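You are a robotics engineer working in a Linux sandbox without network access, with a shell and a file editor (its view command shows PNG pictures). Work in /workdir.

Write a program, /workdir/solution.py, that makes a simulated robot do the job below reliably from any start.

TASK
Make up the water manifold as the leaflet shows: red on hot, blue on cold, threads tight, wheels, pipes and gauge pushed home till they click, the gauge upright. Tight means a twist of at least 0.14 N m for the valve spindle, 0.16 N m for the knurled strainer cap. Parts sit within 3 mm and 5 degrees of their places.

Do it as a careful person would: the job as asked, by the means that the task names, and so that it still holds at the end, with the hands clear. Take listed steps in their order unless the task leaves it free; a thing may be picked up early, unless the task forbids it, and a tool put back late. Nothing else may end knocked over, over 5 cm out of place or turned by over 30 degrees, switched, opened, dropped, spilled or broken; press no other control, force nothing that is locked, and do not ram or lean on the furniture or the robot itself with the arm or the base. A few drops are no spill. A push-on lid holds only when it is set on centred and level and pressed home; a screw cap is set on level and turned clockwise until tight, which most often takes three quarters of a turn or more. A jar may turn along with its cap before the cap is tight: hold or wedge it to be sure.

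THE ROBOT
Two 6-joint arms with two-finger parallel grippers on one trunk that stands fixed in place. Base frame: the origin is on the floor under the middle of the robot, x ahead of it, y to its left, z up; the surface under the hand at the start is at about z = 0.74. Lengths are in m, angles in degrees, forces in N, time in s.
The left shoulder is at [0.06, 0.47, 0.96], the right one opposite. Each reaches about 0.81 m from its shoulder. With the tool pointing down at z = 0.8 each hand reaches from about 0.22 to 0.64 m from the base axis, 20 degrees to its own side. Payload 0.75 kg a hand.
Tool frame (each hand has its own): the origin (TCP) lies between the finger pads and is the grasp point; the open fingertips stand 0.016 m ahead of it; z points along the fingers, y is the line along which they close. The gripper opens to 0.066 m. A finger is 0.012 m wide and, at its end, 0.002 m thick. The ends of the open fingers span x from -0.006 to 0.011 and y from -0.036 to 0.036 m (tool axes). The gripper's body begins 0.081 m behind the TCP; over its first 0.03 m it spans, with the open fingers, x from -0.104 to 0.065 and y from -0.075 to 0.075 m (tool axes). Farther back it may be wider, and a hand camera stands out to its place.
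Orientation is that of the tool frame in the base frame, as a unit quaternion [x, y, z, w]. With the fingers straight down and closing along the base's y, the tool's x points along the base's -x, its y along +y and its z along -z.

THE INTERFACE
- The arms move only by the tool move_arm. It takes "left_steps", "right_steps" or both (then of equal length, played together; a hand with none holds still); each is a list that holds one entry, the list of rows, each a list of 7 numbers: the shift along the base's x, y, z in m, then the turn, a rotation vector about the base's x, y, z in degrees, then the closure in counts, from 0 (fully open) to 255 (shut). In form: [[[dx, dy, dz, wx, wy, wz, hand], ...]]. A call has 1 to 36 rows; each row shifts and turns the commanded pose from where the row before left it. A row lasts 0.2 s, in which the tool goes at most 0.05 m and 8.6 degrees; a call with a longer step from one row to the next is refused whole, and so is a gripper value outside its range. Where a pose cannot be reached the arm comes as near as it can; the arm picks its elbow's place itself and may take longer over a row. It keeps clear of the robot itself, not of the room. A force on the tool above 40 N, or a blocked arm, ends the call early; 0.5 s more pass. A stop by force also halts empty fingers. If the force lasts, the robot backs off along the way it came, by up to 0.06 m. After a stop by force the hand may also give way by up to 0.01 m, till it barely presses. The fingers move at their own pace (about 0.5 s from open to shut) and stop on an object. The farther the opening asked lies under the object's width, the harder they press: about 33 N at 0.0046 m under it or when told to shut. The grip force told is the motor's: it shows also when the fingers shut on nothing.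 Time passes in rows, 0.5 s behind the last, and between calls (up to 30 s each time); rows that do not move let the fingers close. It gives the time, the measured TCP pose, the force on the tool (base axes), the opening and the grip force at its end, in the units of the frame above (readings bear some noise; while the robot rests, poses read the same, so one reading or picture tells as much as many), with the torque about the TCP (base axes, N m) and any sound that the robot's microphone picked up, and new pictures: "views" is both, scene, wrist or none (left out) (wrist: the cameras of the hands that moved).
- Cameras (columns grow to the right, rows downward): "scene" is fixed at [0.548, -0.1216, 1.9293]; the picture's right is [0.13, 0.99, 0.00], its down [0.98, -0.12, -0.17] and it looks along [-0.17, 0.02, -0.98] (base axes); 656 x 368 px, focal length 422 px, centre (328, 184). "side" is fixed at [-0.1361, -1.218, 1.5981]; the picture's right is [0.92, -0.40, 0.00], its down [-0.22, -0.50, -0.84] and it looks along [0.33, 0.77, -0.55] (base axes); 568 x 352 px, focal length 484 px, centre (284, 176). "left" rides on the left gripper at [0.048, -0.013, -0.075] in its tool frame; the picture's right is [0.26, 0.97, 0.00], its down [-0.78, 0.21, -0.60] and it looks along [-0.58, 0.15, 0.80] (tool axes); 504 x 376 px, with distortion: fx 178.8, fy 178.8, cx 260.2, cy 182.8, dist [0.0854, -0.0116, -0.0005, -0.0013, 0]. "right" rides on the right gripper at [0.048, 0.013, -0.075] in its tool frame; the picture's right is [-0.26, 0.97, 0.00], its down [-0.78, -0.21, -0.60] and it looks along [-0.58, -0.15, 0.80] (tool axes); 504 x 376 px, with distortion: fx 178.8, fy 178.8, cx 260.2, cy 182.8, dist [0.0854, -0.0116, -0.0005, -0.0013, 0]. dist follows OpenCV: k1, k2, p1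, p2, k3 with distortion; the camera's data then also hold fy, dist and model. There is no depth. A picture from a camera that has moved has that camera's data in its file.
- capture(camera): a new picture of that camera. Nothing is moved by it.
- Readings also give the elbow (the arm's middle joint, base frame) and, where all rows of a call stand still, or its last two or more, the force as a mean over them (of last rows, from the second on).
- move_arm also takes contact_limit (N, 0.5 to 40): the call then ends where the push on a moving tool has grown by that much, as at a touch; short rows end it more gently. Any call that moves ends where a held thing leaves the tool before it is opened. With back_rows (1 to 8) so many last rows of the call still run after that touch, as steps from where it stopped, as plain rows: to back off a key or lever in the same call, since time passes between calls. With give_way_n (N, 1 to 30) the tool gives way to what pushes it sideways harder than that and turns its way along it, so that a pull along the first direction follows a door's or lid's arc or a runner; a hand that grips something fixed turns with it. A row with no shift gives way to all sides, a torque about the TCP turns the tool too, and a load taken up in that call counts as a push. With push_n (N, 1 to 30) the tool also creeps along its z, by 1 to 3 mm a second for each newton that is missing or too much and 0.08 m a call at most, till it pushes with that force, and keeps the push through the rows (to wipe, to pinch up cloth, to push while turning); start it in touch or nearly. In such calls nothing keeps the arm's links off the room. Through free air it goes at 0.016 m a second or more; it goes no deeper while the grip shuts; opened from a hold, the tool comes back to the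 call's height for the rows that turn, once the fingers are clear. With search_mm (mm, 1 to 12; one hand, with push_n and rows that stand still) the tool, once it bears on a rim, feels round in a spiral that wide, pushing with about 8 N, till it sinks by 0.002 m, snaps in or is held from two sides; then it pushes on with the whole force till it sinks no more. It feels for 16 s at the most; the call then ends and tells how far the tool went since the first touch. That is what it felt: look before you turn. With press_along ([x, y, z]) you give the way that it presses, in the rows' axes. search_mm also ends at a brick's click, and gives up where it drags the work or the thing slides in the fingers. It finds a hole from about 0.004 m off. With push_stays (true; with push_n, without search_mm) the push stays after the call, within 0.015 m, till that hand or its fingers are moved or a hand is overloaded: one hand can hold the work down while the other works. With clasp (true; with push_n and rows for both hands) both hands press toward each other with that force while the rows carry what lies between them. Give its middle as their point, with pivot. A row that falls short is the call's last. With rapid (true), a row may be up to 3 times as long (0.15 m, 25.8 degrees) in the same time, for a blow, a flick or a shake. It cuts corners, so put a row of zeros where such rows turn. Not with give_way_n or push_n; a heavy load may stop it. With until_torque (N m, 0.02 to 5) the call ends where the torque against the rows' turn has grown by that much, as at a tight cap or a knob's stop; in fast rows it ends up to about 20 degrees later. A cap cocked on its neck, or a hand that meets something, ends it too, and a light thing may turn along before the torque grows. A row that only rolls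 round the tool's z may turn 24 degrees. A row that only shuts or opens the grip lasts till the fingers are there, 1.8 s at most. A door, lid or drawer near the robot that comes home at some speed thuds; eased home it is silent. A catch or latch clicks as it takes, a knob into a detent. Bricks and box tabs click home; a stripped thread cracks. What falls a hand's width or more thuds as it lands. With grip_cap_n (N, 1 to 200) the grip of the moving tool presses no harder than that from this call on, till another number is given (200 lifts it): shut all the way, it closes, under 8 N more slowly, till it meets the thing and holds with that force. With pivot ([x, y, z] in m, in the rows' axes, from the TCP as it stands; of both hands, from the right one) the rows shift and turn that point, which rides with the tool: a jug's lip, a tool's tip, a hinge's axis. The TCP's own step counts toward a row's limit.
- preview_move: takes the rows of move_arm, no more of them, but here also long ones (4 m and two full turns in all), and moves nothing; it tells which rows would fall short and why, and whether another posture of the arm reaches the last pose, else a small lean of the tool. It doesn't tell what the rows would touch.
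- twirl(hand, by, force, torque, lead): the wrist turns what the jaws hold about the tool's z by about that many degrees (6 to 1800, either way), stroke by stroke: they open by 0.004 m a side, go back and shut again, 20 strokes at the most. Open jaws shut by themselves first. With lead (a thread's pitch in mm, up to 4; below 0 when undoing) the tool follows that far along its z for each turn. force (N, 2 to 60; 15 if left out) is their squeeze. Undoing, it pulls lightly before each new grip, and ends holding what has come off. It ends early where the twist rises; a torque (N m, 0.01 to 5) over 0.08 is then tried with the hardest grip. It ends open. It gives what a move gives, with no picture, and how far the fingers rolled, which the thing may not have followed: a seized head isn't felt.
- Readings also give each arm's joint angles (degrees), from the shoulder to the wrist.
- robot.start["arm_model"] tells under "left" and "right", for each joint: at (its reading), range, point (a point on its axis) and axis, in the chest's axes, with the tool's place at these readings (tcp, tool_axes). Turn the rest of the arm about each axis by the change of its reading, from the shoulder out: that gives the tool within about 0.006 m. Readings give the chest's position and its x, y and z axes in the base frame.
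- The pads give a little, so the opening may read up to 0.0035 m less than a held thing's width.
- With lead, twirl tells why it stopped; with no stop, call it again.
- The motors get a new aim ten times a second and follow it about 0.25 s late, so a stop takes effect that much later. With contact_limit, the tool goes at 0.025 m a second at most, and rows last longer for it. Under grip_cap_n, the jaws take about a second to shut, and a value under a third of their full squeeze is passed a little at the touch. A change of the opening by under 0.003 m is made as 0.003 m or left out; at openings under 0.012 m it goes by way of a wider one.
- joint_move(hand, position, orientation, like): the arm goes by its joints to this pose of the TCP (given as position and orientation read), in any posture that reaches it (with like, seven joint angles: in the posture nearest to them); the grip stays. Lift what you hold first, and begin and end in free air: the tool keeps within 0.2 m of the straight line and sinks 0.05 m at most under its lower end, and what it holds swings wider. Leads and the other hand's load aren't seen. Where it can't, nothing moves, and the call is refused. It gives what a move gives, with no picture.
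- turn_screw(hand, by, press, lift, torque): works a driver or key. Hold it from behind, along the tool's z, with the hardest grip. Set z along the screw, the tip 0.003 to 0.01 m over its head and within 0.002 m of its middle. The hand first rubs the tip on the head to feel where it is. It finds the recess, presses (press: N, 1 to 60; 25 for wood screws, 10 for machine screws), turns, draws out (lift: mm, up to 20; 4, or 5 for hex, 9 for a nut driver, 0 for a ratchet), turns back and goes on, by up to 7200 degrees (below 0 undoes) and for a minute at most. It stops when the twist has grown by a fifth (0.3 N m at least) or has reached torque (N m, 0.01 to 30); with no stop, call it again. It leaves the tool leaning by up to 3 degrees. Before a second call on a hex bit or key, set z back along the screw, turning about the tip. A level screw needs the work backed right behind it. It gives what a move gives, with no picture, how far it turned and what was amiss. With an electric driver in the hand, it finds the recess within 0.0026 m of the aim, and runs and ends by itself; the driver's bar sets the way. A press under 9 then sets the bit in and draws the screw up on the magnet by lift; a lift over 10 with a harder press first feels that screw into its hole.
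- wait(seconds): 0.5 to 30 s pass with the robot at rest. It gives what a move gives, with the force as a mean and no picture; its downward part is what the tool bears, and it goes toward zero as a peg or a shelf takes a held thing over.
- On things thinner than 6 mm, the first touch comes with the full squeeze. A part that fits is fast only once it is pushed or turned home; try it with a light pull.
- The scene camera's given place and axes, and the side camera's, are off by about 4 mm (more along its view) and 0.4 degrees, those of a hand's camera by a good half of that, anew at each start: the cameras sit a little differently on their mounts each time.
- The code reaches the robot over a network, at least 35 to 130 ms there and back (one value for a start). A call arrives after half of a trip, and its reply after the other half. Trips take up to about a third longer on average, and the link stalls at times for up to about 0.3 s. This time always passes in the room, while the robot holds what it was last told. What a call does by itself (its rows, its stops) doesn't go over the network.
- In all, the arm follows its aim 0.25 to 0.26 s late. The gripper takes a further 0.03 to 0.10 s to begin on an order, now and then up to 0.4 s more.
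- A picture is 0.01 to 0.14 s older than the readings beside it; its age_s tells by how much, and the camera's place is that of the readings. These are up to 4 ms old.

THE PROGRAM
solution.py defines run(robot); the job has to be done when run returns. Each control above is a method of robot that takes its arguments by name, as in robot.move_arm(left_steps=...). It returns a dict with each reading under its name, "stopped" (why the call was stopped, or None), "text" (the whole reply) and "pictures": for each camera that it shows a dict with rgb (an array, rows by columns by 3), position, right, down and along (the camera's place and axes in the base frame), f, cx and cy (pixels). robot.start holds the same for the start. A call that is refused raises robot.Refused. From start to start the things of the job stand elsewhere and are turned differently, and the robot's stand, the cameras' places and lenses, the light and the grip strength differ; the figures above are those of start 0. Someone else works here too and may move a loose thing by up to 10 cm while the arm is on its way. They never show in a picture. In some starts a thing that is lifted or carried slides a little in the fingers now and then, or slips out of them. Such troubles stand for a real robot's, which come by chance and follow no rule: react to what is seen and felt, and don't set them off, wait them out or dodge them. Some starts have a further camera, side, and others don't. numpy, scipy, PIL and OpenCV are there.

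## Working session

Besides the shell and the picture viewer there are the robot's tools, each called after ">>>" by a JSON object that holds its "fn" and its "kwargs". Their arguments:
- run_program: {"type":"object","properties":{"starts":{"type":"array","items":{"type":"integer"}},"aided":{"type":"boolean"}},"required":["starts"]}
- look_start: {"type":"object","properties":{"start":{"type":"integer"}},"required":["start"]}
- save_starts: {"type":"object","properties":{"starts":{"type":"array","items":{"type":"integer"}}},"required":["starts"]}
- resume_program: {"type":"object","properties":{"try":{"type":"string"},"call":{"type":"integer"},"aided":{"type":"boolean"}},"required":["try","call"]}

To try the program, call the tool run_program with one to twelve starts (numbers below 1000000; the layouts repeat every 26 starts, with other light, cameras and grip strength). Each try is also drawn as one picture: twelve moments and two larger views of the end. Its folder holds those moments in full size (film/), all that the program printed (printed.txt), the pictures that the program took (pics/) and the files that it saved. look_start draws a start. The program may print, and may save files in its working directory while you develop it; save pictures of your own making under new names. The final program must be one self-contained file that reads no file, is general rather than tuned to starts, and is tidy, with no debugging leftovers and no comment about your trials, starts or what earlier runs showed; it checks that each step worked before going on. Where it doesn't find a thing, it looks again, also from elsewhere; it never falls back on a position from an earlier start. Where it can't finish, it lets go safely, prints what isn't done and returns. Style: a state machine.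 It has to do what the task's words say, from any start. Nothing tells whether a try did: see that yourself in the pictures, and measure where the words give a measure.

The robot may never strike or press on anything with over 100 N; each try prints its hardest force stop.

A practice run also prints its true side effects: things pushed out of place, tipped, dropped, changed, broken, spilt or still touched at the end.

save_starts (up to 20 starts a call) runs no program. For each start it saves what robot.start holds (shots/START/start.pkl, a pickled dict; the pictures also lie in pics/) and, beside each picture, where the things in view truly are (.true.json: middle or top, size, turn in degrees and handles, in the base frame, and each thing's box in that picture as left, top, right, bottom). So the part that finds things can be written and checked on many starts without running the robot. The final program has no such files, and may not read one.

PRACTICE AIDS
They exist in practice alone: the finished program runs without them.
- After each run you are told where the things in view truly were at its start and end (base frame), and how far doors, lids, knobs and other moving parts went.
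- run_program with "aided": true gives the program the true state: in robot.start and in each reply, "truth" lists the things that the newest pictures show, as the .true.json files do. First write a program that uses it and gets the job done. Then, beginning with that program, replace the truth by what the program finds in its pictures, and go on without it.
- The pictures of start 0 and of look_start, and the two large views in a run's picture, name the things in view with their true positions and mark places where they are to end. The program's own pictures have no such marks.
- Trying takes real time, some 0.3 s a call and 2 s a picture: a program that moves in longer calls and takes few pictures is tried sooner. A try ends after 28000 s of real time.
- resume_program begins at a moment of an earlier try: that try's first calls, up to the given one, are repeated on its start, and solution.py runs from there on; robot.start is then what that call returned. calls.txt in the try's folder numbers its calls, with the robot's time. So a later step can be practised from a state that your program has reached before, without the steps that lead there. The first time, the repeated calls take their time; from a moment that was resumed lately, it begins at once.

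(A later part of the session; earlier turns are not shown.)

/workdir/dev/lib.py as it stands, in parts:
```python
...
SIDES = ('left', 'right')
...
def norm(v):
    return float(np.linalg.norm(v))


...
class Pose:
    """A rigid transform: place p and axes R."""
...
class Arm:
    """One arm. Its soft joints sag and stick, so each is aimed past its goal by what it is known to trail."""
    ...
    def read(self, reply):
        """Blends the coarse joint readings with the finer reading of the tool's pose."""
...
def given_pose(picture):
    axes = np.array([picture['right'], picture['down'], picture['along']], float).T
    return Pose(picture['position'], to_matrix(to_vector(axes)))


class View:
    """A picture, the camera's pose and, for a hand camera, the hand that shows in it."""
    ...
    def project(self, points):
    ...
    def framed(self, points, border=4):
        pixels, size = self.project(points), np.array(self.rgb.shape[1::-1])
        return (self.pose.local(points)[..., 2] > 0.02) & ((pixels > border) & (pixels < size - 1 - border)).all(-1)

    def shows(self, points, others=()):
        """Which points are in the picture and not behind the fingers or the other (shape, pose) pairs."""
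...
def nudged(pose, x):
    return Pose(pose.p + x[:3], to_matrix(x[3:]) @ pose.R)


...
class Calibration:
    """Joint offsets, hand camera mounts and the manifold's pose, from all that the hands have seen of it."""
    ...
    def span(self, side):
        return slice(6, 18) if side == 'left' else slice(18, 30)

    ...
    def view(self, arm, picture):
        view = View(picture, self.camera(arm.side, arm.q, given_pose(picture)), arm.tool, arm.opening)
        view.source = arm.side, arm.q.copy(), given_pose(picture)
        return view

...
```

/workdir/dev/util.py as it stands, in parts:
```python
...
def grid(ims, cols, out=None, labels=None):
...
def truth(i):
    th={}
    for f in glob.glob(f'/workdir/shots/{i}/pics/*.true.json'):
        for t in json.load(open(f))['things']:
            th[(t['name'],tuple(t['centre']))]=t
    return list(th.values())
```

```bash
cd /workdir; cat exp/rec.py exp/e3.py dev/dv.py
```

```text
import pickle, time
np.set_printoptions(precision=2,suppress=True,linewidth=200)
class Recorder:
    def __init__(s,robot):
        s._r=robot; s.start=robot.start; s.Refused=robot.Refused; s._f=open('rec.pkl','wb'); s.n=0; pickle.dump(('start',{},robot.start),s._f)
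    def __getattr__(s,name):
        def call(**k):
            try: r=getattr(s._r,name)(**k)
            except s.Refused as e:
                pickle.dump((name,k,str(e)),s._f); raise
            s.n+=1; s.last=r; pickle.dump((name,k,r),s._f); s._f.flush(); return r
        return call
def near(reply,name,p):
    ts=[t for t in reply.get('truth',[]) if name in t['name']]
    return min(ts,key=lambda t:norm(np.array(t['centre'])-p)) if ts else None
def tell(t): return None if t is None else (t['centre'],t['yaw'],t['tilt'])
def other(r): return {k:v for k,v in r.items() if not k.startswith(('left','right','chest')) and k not in('pictures','text','truth','t','stopped')}
def safe(f,*a,**k):
    try: return f(*a,**k)
    except Trouble as e: print('  trouble',e)
def look_pose(arm,target,az,lean,roll,dist):
    A=tool_axes(heading(target-SHOULDER[arm.side])+az*DEG,lean*DEG,roll*DEG)
    return Pose(target-A@(np.array([0.048,0,-0.075])+dist*unit([-0.22,0,1])),A)
def snap(robot,cal,arm):
    r=robot.capture(camera=arm.side); return cal.view(arm,r['pictures'][arm.side])
def park(arm): arm.travel([arm.solve(Pose(SHOULDER[arm.side]*[0,1.1,0]+[0.22,0,1.03],tool_axes(0,10*DEG)),np.zeros(6))],pace=2)
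def calibrate(robot,verbose=True):
    arms={s:Arm(robot,s) for s in SIDES}
    for a in arms.values(): a.swing(a.solve(Pose(SHOULDER[a.side]*[0,1.1,0]+[0.22,0,1.03],tool_axes(0,10*DEG))))
    pic=robot.capture(camera='scene')['pictures']['scene']; M=find_manifold(View(pic,given_pose(pic)))
    cal=Calibration(arms,M)
    for a in arms.values():
        sg=1 if a.side=='left' else -1
        for y,az,lean,roll,d in ((-.17,0,25,0,.24),(-.12,25,35,0,.19),(-.07,-20,15,50,.18),(-.07,30,20,-60,.18),(-.15,0,62,0,.2),(-.1,-25,45,0,.17),(-.03,0,5,0,.2)):
            y=y if sg>0 else -0.3-y
            T=look_pose(a,cal.manifold.apply(np.array([0,y,0.06])),az*sg,lean,roll*sg,d); q=a.solve(T,np.zeros(6))
            if q is None or q[2]<30*DEG: print('skip',y,az,lean); continue
            a.travel([q],pace=1.5); v=snap(robot,cal,a); old=cal.manifold; t0=time.time(); f=cal.sight(v)
            if verbose: print(a.side,None if f is None else (round(f.score,2),f.count,(f.pose.apply(np.array([0,y,.06]))-old.apply(np.array([0,y,.06])))*1000),round(time.time()-t0,2))
        park(a)
    print(np.degrees(cal.x[6:12]),cal.x[12:15]*1000,np.degrees(cal.x[18:24]),cal.x[24:27]*1000,cal.manifold.p*1000,np.degrees(cal.x[5]))
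    return arms,cal
exec(open('/workdir/exp/rec.py').read())
def run(robot):
    robot=Recorder(robot)
    arms,cal=calibrate(robot)
    T=robot.capture(camera='scene')['truth']; rng=np.random.default_rng(int(cal.x[7]*1e6)%1000)
    for side,a in arms.items():
        ts=[t for t in T if (t['centre'][1]>0)==(side=='left') and 'leaf' not in t['name'] and 'shirt' not in t['name']]
        for t in sorted(ts,key=lambda t:t['centre'][1]):
            c=np.array(t['centre'])
            for k in range(50):
                P=look_pose(a,c+rng.normal(0,0.008,3),rng.uniform(-35,35),rng.uniform(5,25+k),0,rng.uniform(0.14,0.2)); q=a.solve(P,np.zeros(6))
                if q is not None and q[2]>35*DEG and P.p[2]>(0.89 if P.p[0]>cal.manifold.p[0]-0.09 or (P.p[1]<cal.manifold.p[1]-0.33) else 0.83): break
            else: continue
            hi=P.shifted(Z*max(0.02,0.93-P.p[2])); 
            safe(a.travel,[a.solve(a.tool.shifted(Z*max(0.0,0.93-a.tool.p[2]))),a.solve(hi,q),q],pace=1.5); v=snap(robot,cal,a)
        a.go(a.tool.shifted(Z*0.1)); park(a)
    pickle.dump((cal.x,cal.first.p,cal.first.R),open('cal.pkl','wb'))
from util import grid,loadpic,glob,pickle,Image,json,os,start,truth,ortho
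from lib import *
np.set_printoptions(precision=2,suppress=True,linewidth=200)
def overlay(view,items,s=4,box=None,gamma=0.8,others=(),fingers=False):
    im=cv2.resize((255*(view.rgb/255.)**gamma).astype(np.uint8),None,fx=s,fy=s,interpolation=cv2.INTER_CUBIC); allp=[]
    cols=[(0,255,0),(255,0,255),(0,255,255),(255,255,0),(255,0,0)]
    for k,(shape,pose) in enumerate(items):
        P=pose.apply(view.outline(shape,pose,list(others)+[it for it in items if it[1] is not pose])[:,:3]); U=view.project(P); allp.append(U)
        for u in U: cv2.circle(im,tuple(int(x) for x in np.round(((u+0.5)*s-0.5)*8)),8,cols[k%5],-1,cv2.LINE_AA,3)
    if fingers:
        for sg in (1,-1):
            for u in view.project(view.tool.apply(finger_points(view.opening,sg))):
                if np.abs(u).max()<1000: cv2.circle(im,tuple(int(x) for x in np.round(((u+0.5)*s-0.5)*8)),14,(255,0,0),-1,cv2.LINE_AA,3)
    if isinstance(box,(int,float)):
        c=view.project(items[0][1].apply((items[0][0].low+items[0][0].high)/2)); box=(c[0]-box,c[1]-box,c[0]+box,c[1]+box)
    im=Image.fromarray(im)
    return im.crop([int(b*s) for b in box]) if box else im
NOM={'right':(np.array([47.26,12.16,-75.84])*MM,),'left':(np.array([48.62,-12.76,-74.72])*MM,)}
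```

>>> {"fn": "run_program", "kwargs": {"starts": [4,6,10,21], "aided": true}}

```text
start 4: the program ran to its end; ended at 85 s after 58 calls; force stops 0; side effects: none; picture: runs/012_start4/film.png
truly, at the start (base frame, m): mesh strainer middle [0.378, -0.375, 0.787], turned -63.0 degrees; valve spindle middle [0.498, 0.029, 0.752], turned 31.0 degrees; red handwheel middle [0.427, 0.096, 0.751], turned -12.0 degrees; red pipe tail middle [0.387, 0.287, 0.754], turned -90.0 degrees; valve spindle middle [0.382, -0.09, 0.752], turned 5.0 degrees; red handwheel middle [0.486, 0.262, 0.751], turned -155.0 degrees; red pipe tail middle [0.387, 0.381, 0.754], turned -90.0 degrees; valve spindle middle [0.596, -0.237, 0.752], turned 111.0 degrees; blue handwheel middle [0.351, 0.164, 0.751], turned -177.0 degrees; blue pipe tail middle [0.387, 0.237, 0.754], turned -90.0 degrees; valve spindle middle [0.33, -0.103, 0.752], turned -21.0 degrees; blue handwheel middle [0.583, 0.366, 0.751], turned 39.0 degrees; blue pipe tail middle [0.387, 0.335, 0.754], turned -90.0 degrees; knurled strainer cap middle [0.488, -0.366, 0.773], turned -74.0 degrees; pressure gauge middle [0.525, -0.464, 0.763], turned 78.0 degrees
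truly, at the end (base frame, m): mesh strainer middle [0.378, -0.375, 0.787], turned -63.0 degrees; valve spindle middle [0.498, 0.029, 0.752], turned 31.0 degrees; red handwheel middle [0.427, 0.096, 0.751], turned -12.0 degrees; red pipe tail middle [0.387, 0.287, 0.754], turned -90.0 degrees; valve spindle middle [0.382, -0.09, 0.752], turned 5.0 degrees; red handwheel middle [0.486, 0.262, 0.751], turned -155.0 degrees; red pipe tail middle [0.387, 0.381, 0.754], turned -90.0 degrees; valve spindle middle [0.596, -0.237, 0.752], turned 111.0 degrees; blue handwheel middle [0.351, 0.164, 0.751], turned -177.0 degrees; blue pipe tail middle [0.387, 0.237, 0.754], turned -90.0 degrees; valve spindle middle [0.33, -0.103, 0.752], turned -21.0 degrees; blue handwheel middle [0.583, 0.366, 0.751], turned 39.0 degrees; blue pipe tail middle [0.387, 0.335, 0.754], turned -90.0 degrees; knurled strainer cap middle [0.488, -0.366, 0.773], turned -74.0 degrees; pressure gauge middle [0.525, -0.464, 0.763], turned 78.0 degrees
left (0.73, 817, array([ 1.29,  1.24, -7.21])) 0.59
left (0.68, 1284, array([ 0.14, -1.14, -0.15])) 0.97
left (0.65, 985, array([-0.38,  0.17, -0.32])) 0.08
left (0.72, 535, array([0.55, 0.65, 0.56])) 0.07
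left (0.62, 967, array([-0.45,  0.26, -0.82])) 0.08
left (0.64, 663, array([-0.21, -0.35,  0.51])) 0.05
skip -0.03 0 5
right (0.78, 934, array([-3.94,  9.29,  1.22])) 0.67
right (0.77, 1232, array([ 2.36, -2.58, -0.18])) 1.11
right (0.7, 866, array([1.26, 0.55, 0.5 ])) 0.09
right (0.8, 532, array([-0.31, -0.12, -0.  ])) 0.08
right (0.7, 952, array([ 0.12, -1.47, -0.56])) 0.09
right (0.68, 630, array([-0.21,  0.12,  0.1 ])) 0.06
skip -0.27 0 5
[ 0.71 -0.65  0.85 -3.47 -2.33  1.62] [0.56 1.65 1.91] [-0.69 -0.44  0.85  0.08  0.15  2.76] [ 0.62 -1.21 -0.95] [568.38 148.7  739.73] -0.29422532291573505

start 6: the program ran to its end; ended at 80 s after 56 calls; force stops 1, the hardest at 81 N; side effects: none; picture: runs/012_start6/film.png
truly, at the start (base frame, m): mesh strainer middle [0.329, -0.456, 0.787], turned -92.0 degrees; valve spindle middle [0.551, -0.257, 0.755], turned 9.0 degrees; red handwheel middle [0.467, 0.227, 0.751], turned -127.0 degrees; red pipe tail middle [0.337, 0.237, 0.754], turned -90.0 degrees; valve spindle middle [0.364, -0.559, 0.752], turned -8.0 degrees; red handwheel middle [0.649, 0.321, 0.751], turned 138.0 degrees; red pipe tail middle [0.337, 0.331, 0.754], turned -90.0 degrees; valve spindle middle [0.423, -0.166, 0.752], turned 74.0 degrees; blue handwheel middle [0.273, 0.097, 0.751], turned 17.0 degrees; blue pipe tail middle [0.337, 0.187, 0.754], turned -90.0 degrees; valve spindle middle [0.437, -0.082, 0.752], turned 87.0 degrees; blue handwheel middle [0.579, 0.336, 0.751], turned -109.0 degrees; blue pipe tail middle [0.337, 0.285, 0.754], turned -90.0 degrees; knurled strainer cap middle [0.39, -0.474, 0.773], turned -91.0 degrees; pressure gauge middle [0.33, -0.185, 0.763], turned 20.0 degrees
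truly, at the end (base frame, m): mesh strainer middle [0.329, -0.456, 0.787], turned -92.0 degrees; valve spindle middle [0.551, -0.257, 0.755], turned 9.0 degrees; red handwheel middle [0.467, 0.227, 0.751], turned -127.0 degrees; red pipe tail middle [0.337, 0.237, 0.754], turned -90.0 degrees; valve spindle middle [0.364, -0.559, 0.752], turned -8.0 degrees; red handwheel middle [0.649, 0.321, 0.751], turned 138.0 degrees; red pipe tail middle [0.337, 0.331, 0.754], turned -90.0 degrees; valve spindle middle [0.423, -0.166, 0.752], turned 74.0 degrees; blue handwheel middle [0.273, 0.097, 0.751], turned 17.0 degrees; blue pipe tail middle [0.337, 0.187, 0.754], turned -90.0 degrees; valve spindle middle [0.437, -0.082, 0.752], turned 87.0 degrees; blue handwheel middle [0.579, 0.336, 0.751], turned -109.0 degrees; blue pipe tail middle [0.337, 0.285, 0.754], turned -90.0 degrees; knurled strainer cap middle [0.39, -0.474, 0.773], turned -91.0 degrees; pressure gauge middle [0.33, -0.185, 0.763], turned 20.0 degrees
left (0.73, 825, array([ 8.77, 13.19, -1.51])) 0.61
left (0.7, 1201, array([-0.36, -0.34,  1.  ])) 0.88
left (0.66, 999, array([-0.06,  0.87,  0.41])) 0.09
left (0.76, 535, array([1.21, 0.36, 0.93])) 0.07
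left (0.59, 920, array([ 0.69,  1.39, -0.48])) 0.08
left (0.58, 693, array([1.09, 0.8 , 0.14])) 0.05
skip -0.03 0 5
right (0.75, 1014, array([12.2 ,  9.32, -2.42])) 0.81
right (0.74, 1284, array([ 1.83, -2.65,  0.81])) 1.24
right (0.73, 881, array([1.83, 1.78, 0.83])) 0.08
right (0.78, 548, array([-0.78,  0.38, -0.01])) 0.07
right (0.69, 1023, array([ 0.07, -0.58,  0.52])) 0.1
right (0.66, 690, array([-0.37, -0.03, -0.23])) 0.06
right (0.76, 712, array([-0.31,  0.25,  1.04])) 0.06
[ 0.13 -0.75  0.58 -1.46 -0.13 -1.85] [ 1.09 -0.24  3.07] [-1.57 -0.67  0.92  4.42 -0.01  2.59] [ 5.26  0.25 -4.03] [513.34 104.92 740.22] -0.005154641464357892
  trouble the left arm stopped in row 1 (left hand): the force on the tool passed its limit at 81 N (the readings are from after the stop); the commanded pose is now the measured one

start 10: the program ran to its end; ended at 74 s after 52 calls; force stops 0; side effects: none; picture: runs/012_start10/film.png
truly, at the start (base frame, m): mesh strainer middle [0.427, -0.478, 0.787], turned -112.0 degrees; valve spindle middle [0.601, -0.154, 0.755], turned 179.0 degrees; red handwheel middle [0.665, 0.078, 0.751], turned -146.0 degrees; red pipe tail middle [0.387, 0.187, 0.754], turned -90.0 degrees; valve spindle middle [0.389, -0.319, 0.752], turned 141.0 degrees; red handwheel middle [0.531, 0.202, 0.751], turned 134.0 degrees; red pipe tail middle [0.387, 0.281, 0.754], turned -90.0 degrees; valve spindle middle [0.623, -0.36, 0.752], turned -168.0 degrees; blue handwheel middle [0.504, 0.299, 0.751], turned 19.0 degrees; blue pipe tail middle [0.387, 0.137, 0.754], turned -90.0 degrees; valve spindle middle [0.47, -0.267, 0.752], turned -135.0 degrees; blue handwheel middle [0.453, 0.432, 0.751], turned 97.0 degrees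; blue pipe tail middle [0.387, 0.235, 0.754], turned -90.0 degrees; knurled strainer cap middle [0.481, -0.48, 0.773], turned -87.0 degrees; pressure gauge middle [0.476, -0.066, 0.763], turned -6.0 degrees
truly, at the end (base frame, m): mesh strainer middle [0.427, -0.478, 0.787], turned -112.0 degrees; valve spindle middle [0.601, -0.154, 0.755], turned 179.0 degrees; red handwheel middle [0.665, 0.078, 0.751], turned -146.0 degrees; red pipe tail middle [0.387, 0.187, 0.754], turned -90.0 degrees; valve spindle middle [0.389, -0.319, 0.752], turned 141.0 degrees; red handwheel middle [0.531, 0.202, 0.751], turned 134.0 degrees; red pipe tail middle [0.387, 0.281, 0.754], turned -90.0 degrees; valve spindle middle [0.623, -0.36, 0.752], turned -168.0 degrees; blue handwheel middle [0.504, 0.299, 0.751], turned 19.0 degrees; blue pipe tail middle [0.387, 0.137, 0.754], turned -90.0 degrees; valve spindle middle [0.47, -0.267, 0.752], turned -135.0 degrees; blue handwheel middle [0.453, 0.432, 0.751], turned 97.0 degrees; blue pipe tail middle [0.387, 0.235, 0.754], turned -90.0 degrees; knurled strainer cap middle [0.481, -0.48, 0.773], turned -87.0 degrees; pressure gauge middle [0.476, -0.066, 0.763], turned -6.0 degrees; folded orange t-shirt middle [0.495, 0.688, 0.769], turned -89.0 degrees
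skip -0.17 0 25
left (0.68, 1152, array([ 12.45, -12.01,   3.94])) 0.81
skip -0.07 -20 15
skip -0.07 30 20
left (0.56, 945, array([ 0.34,  1.23, -0.84])) 0.8
left (0.64, 687, array([-0.25, -1.5 ,  0.42])) 0.08
skip -0.03 0 5
right (0.62, 1018, array([ 1.91, -7.11, -1.21])) 0.78
right (0.66, 1095, array([-0.58,  3.44, -0.08])) 0.84
right (0.61, 873, array([2.49, 1.47, 1.42])) 0.08
right (0.73, 532, array([ 1.31, -0.16,  0.62])) 0.14
right (0.57, 1010, array([-1.29, -1.03, -0.34])) 0.1
right (0.61, 691, array([-0.55,  0.41,  0.69])) 0.06
right (0.73, 741, array([0.54, 0.66, 1.  ])) 0.06
[ 0.8  -0.04  0.07  0.03  1.2   2.13] [1.3  0.4  1.08] [ 0.54  0.25 -0.14  0.67 -2.22  1.81] [-1.28 -0.61  5.12] [567.14  61.53 739.11] 0.6077658314572381

start 21: the program ran to its end; ended at 79 s after 56 calls; force stops 0; side effects: none; picture: runs/012_start21/film.png
truly, at the start (base frame, m): mesh strainer middle [0.426, -0.286, 0.787], turned -81.0 degrees; valve spindle middle [0.344, 0.021, 0.752], turned -85.0 degrees; red handwheel middle [0.473, 0.45, 0.751], turned 126.0 degrees; red pipe tail middle [0.337, 0.337, 0.754], turned -90.0 degrees; valve spindle middle [0.556, 0.142, 0.755], turned 20.0 degrees; red handwheel middle [0.586, 0.301, 0.751], turned -111.0 degrees; red pipe tail middle [0.337, 0.431, 0.754], turned -90.0 degrees; valve spindle middle [0.554, -0.014, 0.755], turned 82.0 degrees; blue handwheel middle [0.583, 0.454, 0.751], turned 54.0 degrees; blue pipe tail middle [0.337, 0.287, 0.754], turned -90.0 degrees; valve spindle middle [0.305, -0.072, 0.752], turned -158.0 degrees; blue handwheel middle [0.328, 0.212, 0.751], turned 50.0 degrees; blue pipe tail middle [0.337, 0.385, 0.754], turned -90.0 degrees; knurled strainer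 cap middle [0.429, -0.346, 0.773], turned -69.0 degrees; pressure gauge middle [0.518, -0.324, 0.763], turned 106.0 degrees
truly, at the end (base frame, m): mesh strainer middle [0.426, -0.286, 0.787], turned -81.0 degrees; valve spindle middle [0.344, 0.021, 0.752], turned -85.0 degrees; red handwheel middle [0.473, 0.45, 0.751], turned 126.0 degrees; red pipe tail middle [0.337, 0.337, 0.754], turned -90.0 degrees; valve spindle middle [0.556, 0.142, 0.755], turned 20.0 degrees; red handwheel middle [0.586, 0.301, 0.751], turned -111.0 degrees; red pipe tail middle [0.337, 0.431, 0.754], turned -90.0 degrees; valve spindle middle [0.554, -0.014, 0.755], turned 82.0 degrees; blue handwheel middle [0.583, 0.454, 0.751], turned 54.0 degrees; blue pipe tail middle [0.337, 0.287, 0.754], turned -90.0 degrees; valve spindle middle [0.305, -0.072, 0.752], turned -158.0 degrees; blue handwheel middle [0.328, 0.212, 0.751], turned 50.0 degrees; blue pipe tail middle [0.337, 0.385, 0.754], turned -90.0 degrees; knurled strainer cap middle [0.429, -0.346, 0.773], turned -69.0 degrees; pressure gauge middle [0.518, -0.324, 0.763], turned 106.0 degrees
left (0.74, 886, array([ -6.58,   2.94, -10.6 ])) 0.73
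left (0.69, 1262, array([ 0.58,  4.34, -1.22])) 0.98
left (0.66, 1007, array([ 3.05, -1.54,  1.09])) 0.09
left (0.72, 540, array([ 0.6 , -0.2 ,  0.76])) 0.07
left (0.64, 1016, array([ 0.27,  2.9 , -0.81])) 0.08
left (0.64, 678, array([ 0.16, -0.88,  1.34])) 0.05
left (0.7, 722, array([ 0.46, -0.13,  0.59])) 0.05
right (0.75, 715, array([-5.49, 11.2 ,  4.04])) 0.91
right (0.76, 1127, array([ 1.79, -0.17,  0.2 ])) 0.88
right (0.7, 860, array([ 0.26, -0.45,  0.28])) 0.1
right (0.8, 510, array([-0.32,  0.16,  0.27])) 0.07
right (0.68, 915, array([ 0.62, -1.43,  0.3 ])) 0.09
right (0.66, 635, array([-0.04, -0.37, -0.06])) 0.06
skip -0.27 0 5
[-0.1  -0.4   0.21 -1.69 -2.45 -3.32] [ 1.47 -1.71 -0.78] [-0.28  0.23 -0.04 -0.73  0.65 -5.3 ] [ 2.18 -3.95 -1.03] [518.82 199.64 739.57] -0.0449223272885056
```

```bash
cd /workdir/dev; cat > recs.py <<'E'
from dv import *
def load(run):
    f=open(f'/workdir/runs/{run}/rec.pkl','rb'); out=[]
    while True:
        try: out.append(pickle.load(f))
        except EOFError: return out
E
cat > t4.py <<'E'
from recs import *
R=load('012_start6')
for i,(n,k,r) in enumerate(R):
    if isinstance(r,dict) and r.get('stopped'):
        for j in range(i-4,i+3):
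            n,k,r=R[j]
            print(j,n,[(kk,(len(v[0]),np.round(v[0][0],3)) if 'steps' in kk else v) for kk,v in k.items()], r.get('left_position'), r.get('left_joint angles'), r.get('left_ft_force'), r.get('stopped'))
        print(R[i][2]['text'])
E
python t4.py
```

```text
29 move_arm [('right_steps', (8, array([-0.01,  0.01,  0.01, -0.22,  4.07,  1.31,  0.  ]))), ('rapid', True)] [0.4834, 0.0613, 0.8381] [44.0, 34.4, 0.0, 98.5, 7.1, -1.5, -18.8] [-1.5, 0.9, 2.1] None
30 capture [('camera', 'right')] None None None None
31 move_arm [('right_steps', (9, array([-0.  , -0.04,  0.04,  1.27, -1.03, -1.92,  0.  ]))), ('rapid', True)] [0.4835, 0.0615, 0.8378] [44.0, 34.4, 0.0, 98.5, 8.6, -1.5, -20.3] [-0.2, 1.7, 1.6] None
32 capture [('camera', 'scene')] None None None None
33 move_arm [('left_steps', (13, array([  0.07,  -0.12,  -0.03,  -3.27, -10.47, -12.85,   0.  ]))), ('rapid', True)] [0.5208, -0.0011, 0.8193] [45.0, 47.2, 0.0, 80.8, -41.7, -3.0, 23.8] [-3.3, 1.3, 3.1] stopped in row 1 (left hand): the force on the tool passed its limit at 81 N (the readings are from after the stop); the commanded pose is now the measured one
34 capture [('camera', 'left')] None None None None
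35 move_arm [('left_steps', (11, array([ 0.01, -0.  ,  0.06, -2.18, -3.58,  1.42,  0.  ]))), ('rapid', True)] [0.3266, 0.2125, 0.8855] [46.5, 3.1, 0.0, 123.6, -7.4, 37.8, 14.8] [1.4, -1.4, 4.6] None
t: 51.3
left_position: [0.5208, -0.0011, 0.8193]
left_orientation: [0.471, 0.755, -0.122, 0.44]
left_ft_force: [-3.3, 1.3, 3.1]
left_ft_torque: [0.13, 0.29, -0.39]
left_opening: 0.066
left_grasp_force: 0.0
left_joint angles: [45.0, 47.2, 0.0, 80.8, -41.7, -3.0, 23.8]
left_elbow: [0.2441, 0.2859, 1.1201]
right_position: [0.2203, -0.5265, 1.0341]
right_orientation: [-0.04, 0.996, -0.037, 0.074]
right_ft_force: [-0.1, 0.3, 0.7]
right_ft_torque: [0.06, 0.06, 0.03]
right_opening: 0.066
right_grasp_force: 0.2
right_joint angles: [-18.2, -43.3, 0.0, 131.0, -1.0, 82.9, -22.8]
right_elbow: [-0.0938, -0.4189, 1.2188]
left joints allow a turn about the tool's z of: [210.0, -170.0]
chest position: [-0.0004, 0.0001, 0.96]
chest axes: [[1.0, -0.0001, 0.0004], [0.0001, 1.0, -0.0003], [-0.0004, 0.0003, 1.0]]
stops so far: 1, the hardest at 81 N
stopped in row 1 (left hand): the force on the tool passed its limit at 81 N (the readings are from after the stop); the commanded pose is now the measured one
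```

View /workdir/runs/012_start6/film.png

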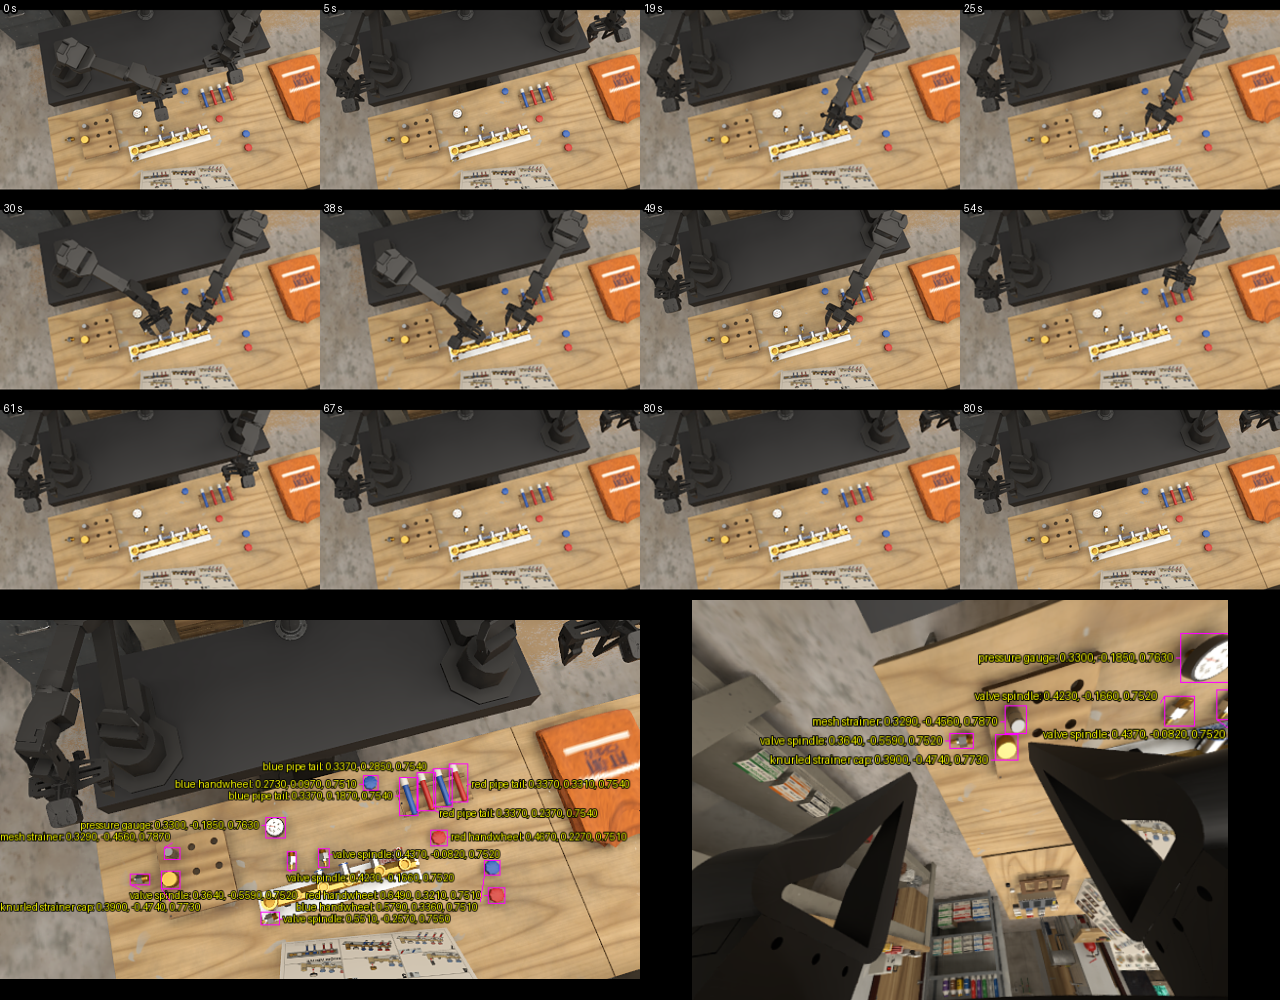

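```bash
cd /workdir/dev; cat > t4.py <<'E'
from recs import *
R=load('012_start6')
for j in range(12,19):
    n,k,r=R[j]
    print(j,n,[(kk,(len(v[0]),np.round(v[0][0],3)) if 'steps' in kk else v) for kk,v in k.items()], r.get('left_position'), r.get('left_joint angles'), r.get('left_ft_force'), r.get('stopped'))
    if j in (16,): print(np.round(k['left_steps'][0],3)); print(r['text'])
E
python t4.py
```

```text
12 move_arm [('left_steps', (12, array([ 0.  , -0.01, -0.01, -0.33, -1.33, -5.35,  0.  ]))), ('rapid', True)] [0.4418, 0.0294, 0.8578] [49.0, 32.6, 0.0, 106.6, -1.0, -20.5, -2.5] [8.6, -8.0, -6.2] None
13 capture [('camera', 'left')] None None None None
14 move_arm [('left_steps', (7, array([ 0.02,  0.01, -0.03,  6.13,  1.48,  1.81,  0.  ]))), ('rapid', True)] [0.4813, 0.061, 0.8393] [44.2, 34.1, 0.0, 98.8, 5.8, -1.4, -17.9] [-9.8, 6.5, 2.7] None
15 capture [('camera', 'left')] None None None None
16 move_arm [('left_steps', (11, array([-0.  ,  0.03,  0.01,  0.03, -7.78, 23.22,  0.  ]))), ('rapid', True)] [0.4823, 0.0609, 0.8399] [44.1, 34.1, 0.0, 98.6, 6.2, -1.5, -18.0] [-4.8, 4.1, 2.0] None
[[-0.    0.03  0.01  0.03 -7.78 23.22  0.  ]
 [ 0.01  0.07  0.03  2.57  2.98  5.17  0.  ]
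 [ 0.    0.07  0.03  2.34  3.31  5.3   0.  ]
 [-0.01  0.07  0.03  2.07  3.65  5.47  0.  ]
 [-0.03  0.06  0.02  1.74  4.01  5.69  0.  ]
 [-0.04  0.06  0.02  1.33  4.38  5.98  0.  ]
 [-0.05  0.05  0.01  0.84  4.75  6.34  0.  ]
 [-0.06  0.04  0.01  0.22  5.12  6.79  0.  ]
 [-0.07  0.02  0.   -0.54  5.44  7.34  0.  ]
 [-0.03  0.   -0.   -0.4   1.97  2.73  0.  ]
 [-0.01  0.   -0.   -0.21  0.85  1.19  0.  ]]
t: 24.7
left_position: [0.4823, 0.0609, 0.8399]
left_orientation: [0.426, 0.805, -0.114, 0.397]
left_ft_force: [-4.8, 4.1, 2.0]
left_ft_torque: [0.07, 0.03, -0.02]
left_opening: 0.066
left_grasp_force: 0.0
left_joint angles: [44.1, 34.1, 0.0, 98.6, 6.2, -1.5, -18.0]
left_elbow: [0.216, 0.3191, 1.1751]
left hand out of reach, approached as far as the arm can: row 1 (row 1: the arm can't take that pose from this posture; short by 0.034 m and 24.0 degrees)
right_position: [0.2197, -0.5173, 1.0286]
right_orientation: [0.001, 0.996, 0.001, 0.087]
right_ft_force: [4.2, -1.4, 0.1]
right_ft_torque: [0.01, 0.03, 0.0]
right_opening: 0.066
right_grasp_force: 0.0
right_joint angles: [-20.9, -44.1, 0.0, 132.5, 3.7, 82.3, -21.1]
right_elbow: [-0.0949, -0.411, 1.217]
left joints allow a turn about the tool's z of: [190.0, -240.0]
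chest position: [-0.0001, -0.0001, 0.96]
chest axes: [[1.0, 0.0, 0.0], [0.0, 1.0, 0.0], [0.0, 0.0, 1.0]]
17 move_arm [('right_steps', (12, array([ 0.03,  0.  ,  0.01, -0.29, -0.57,  2.82,  0.  ]))), ('rapid', True)] [0.4827, 0.061, 0.8397] [44.1, 34.1, 0.0, 98.6, 7.1, -1.5, -18.8] [-4.0, 3.4, 2.7] None
18 capture [('camera', 'right')] None None None None
```

```bash
cd /workdir/dev; cat >> recs.py <<'E'
class FakeRobot:
    def __init__(s,start): s.start=start
def views_of(run):
    """calibrated wrist views with truth, scene views, calibration"""
    R=load(run); x,p,Rm=pickle.load(open(f'/workdir/runs/{run}/cal.pkl','rb'))
    arms={s:Arm(FakeRobot(R[0][2]),s) for s in SIDES}
    cal=Calibration(arms,Pose(p,Rm)); cal.x=x; cal.manifold=nudged(cal.first,x[:6])
    for s,a in arms.items(): a.offset=x[cal.span(s)][:6].copy()
    out=[];scenes=[]
    for i,(n,k,r) in enumerate(R):
        if not isinstance(r,dict): continue
        if 'left_position' in r:
            for a in arms.values(): a.read(r)
        for c,pic in r.get('pictures',{}).items():
            if c in SIDES: v=cal.view(arms[c],pic); out.append(v)
            elif c=='scene': v=View(pic,given_pose(pic)); scenes.append(v)
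            else: continue
            v.truth=r.get('truth',[]); v.call=i; v.run=run
    return out,scenes,cal
RUNS=['011_start0','012_start4','012_start6','012_start10','012_start21']
def crop(v,p,half_m,size=240,gamma=0.8):
    c=v.project(p); h=half_m/norm(p-v.pose.p)*v.focal[0]
    A=np.array([[2*h/size,0,c[0]-h],[0,2*h/size,c[1]-h]])
    im=cv2.warpAffine((255*(v.rgb/255.)**gamma).astype(np.uint8),A,(size,size),flags=cv2.INTER_CUBIC|cv2.WARP_INVERSE_MAP)
    return im,(lambda P:(v.project(P)-(c-h))*size/(2*h))
E
cat > t5.py <<'E'
from recs import *
D={r:views_of(r) for r in RUNS}
print(D[RUNS[0]][0][10].truth[:3])
for name,half in (('spindle',.035),('wheel',.03),('gauge',.04),('mesh',.04),('cap',.035),('pipe',.065)):
    c=[]
    for r,(vs,sc,cal) in D.items():
        for v in vs:
            for t in v.truth:
                p=np.array(t['centre'])
                if name in t['name'] and v.shows(p[None])[0] and v.framed(p[None],30)[0]: c.append((norm(p-v.pose.p),v,p))
    c.sort(key=lambda a:a[0]); print(name,len(c),[round(a[0],2) for a in c[:10]])
    grid([Image.fromarray(crop(v,p,half,300)[0]) for d,v,p in c[:10]],5).save(f'../v/p_{name}.png')
ims=[Image.open(f'../v/p_{n}.png') for n in ('spindle','wheel')]; grid(ims,1).save('../v/a.png')
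ims=[Image.open(f'../v/p_{n}.png') for n in ('gauge','pipe')]; grid(ims,1).save('../v/b.png')
ims=[Image.open(f'../v/p_{n}.png') for n in ('mesh','cap')]; grid(ims,1).save('../v/c.png')
E
python t5.py
```

```text
[{'name': 'mesh strainer', 'centre': [0.333, -0.505, 0.787], 'size': [0.023, 0.023, 0.055], 'yaw': -75.0, 'tilt': 0, 'foot_top_z': [0.76, 0.815]}, {'name': 'valve spindle', 'centre': [0.387, -0.593, 0.752], 'size': [0.028, 0.024, 0.046], 'yaw': -112.0, 'tilt': 90, 'foot_top_z': [0.74, 0.764]}, {'name': 'red handwheel', 'centre': [0.399, 0.068, 0.751], 'size': [0.038, 0.038, 0.022], 'yaw': 72.0, 'tilt': 0, 'foot_top_z': [0.74, 0.762]}]
spindle 151 [0.16, 0.17, 0.17, 0.17, 0.18, 0.18, 0.18, 0.18, 0.19, 0.19]
wheel 183 [0.17, 0.17, 0.17, 0.18, 0.19, 0.19, 0.2, 0.2, 0.2, 0.2]
gauge 18 [0.15, 0.15, 0.19, 0.24, 0.26, 0.26, 0.32, 0.35, 0.36, 0.38]
mesh 17 [0.18, 0.19, 0.2, 0.2, 0.2, 0.2, 0.45, 0.46, 0.47, 0.5]
cap 25 [0.19, 0.19, 0.2, 0.2, 0.2, 0.22, 0.25, 0.25, 0.27, 0.36]
pipe 136 [0.15, 0.15, 0.16, 0.16, 0.16, 0.16, 0.16, 0.16, 0.17, 0.17]
```

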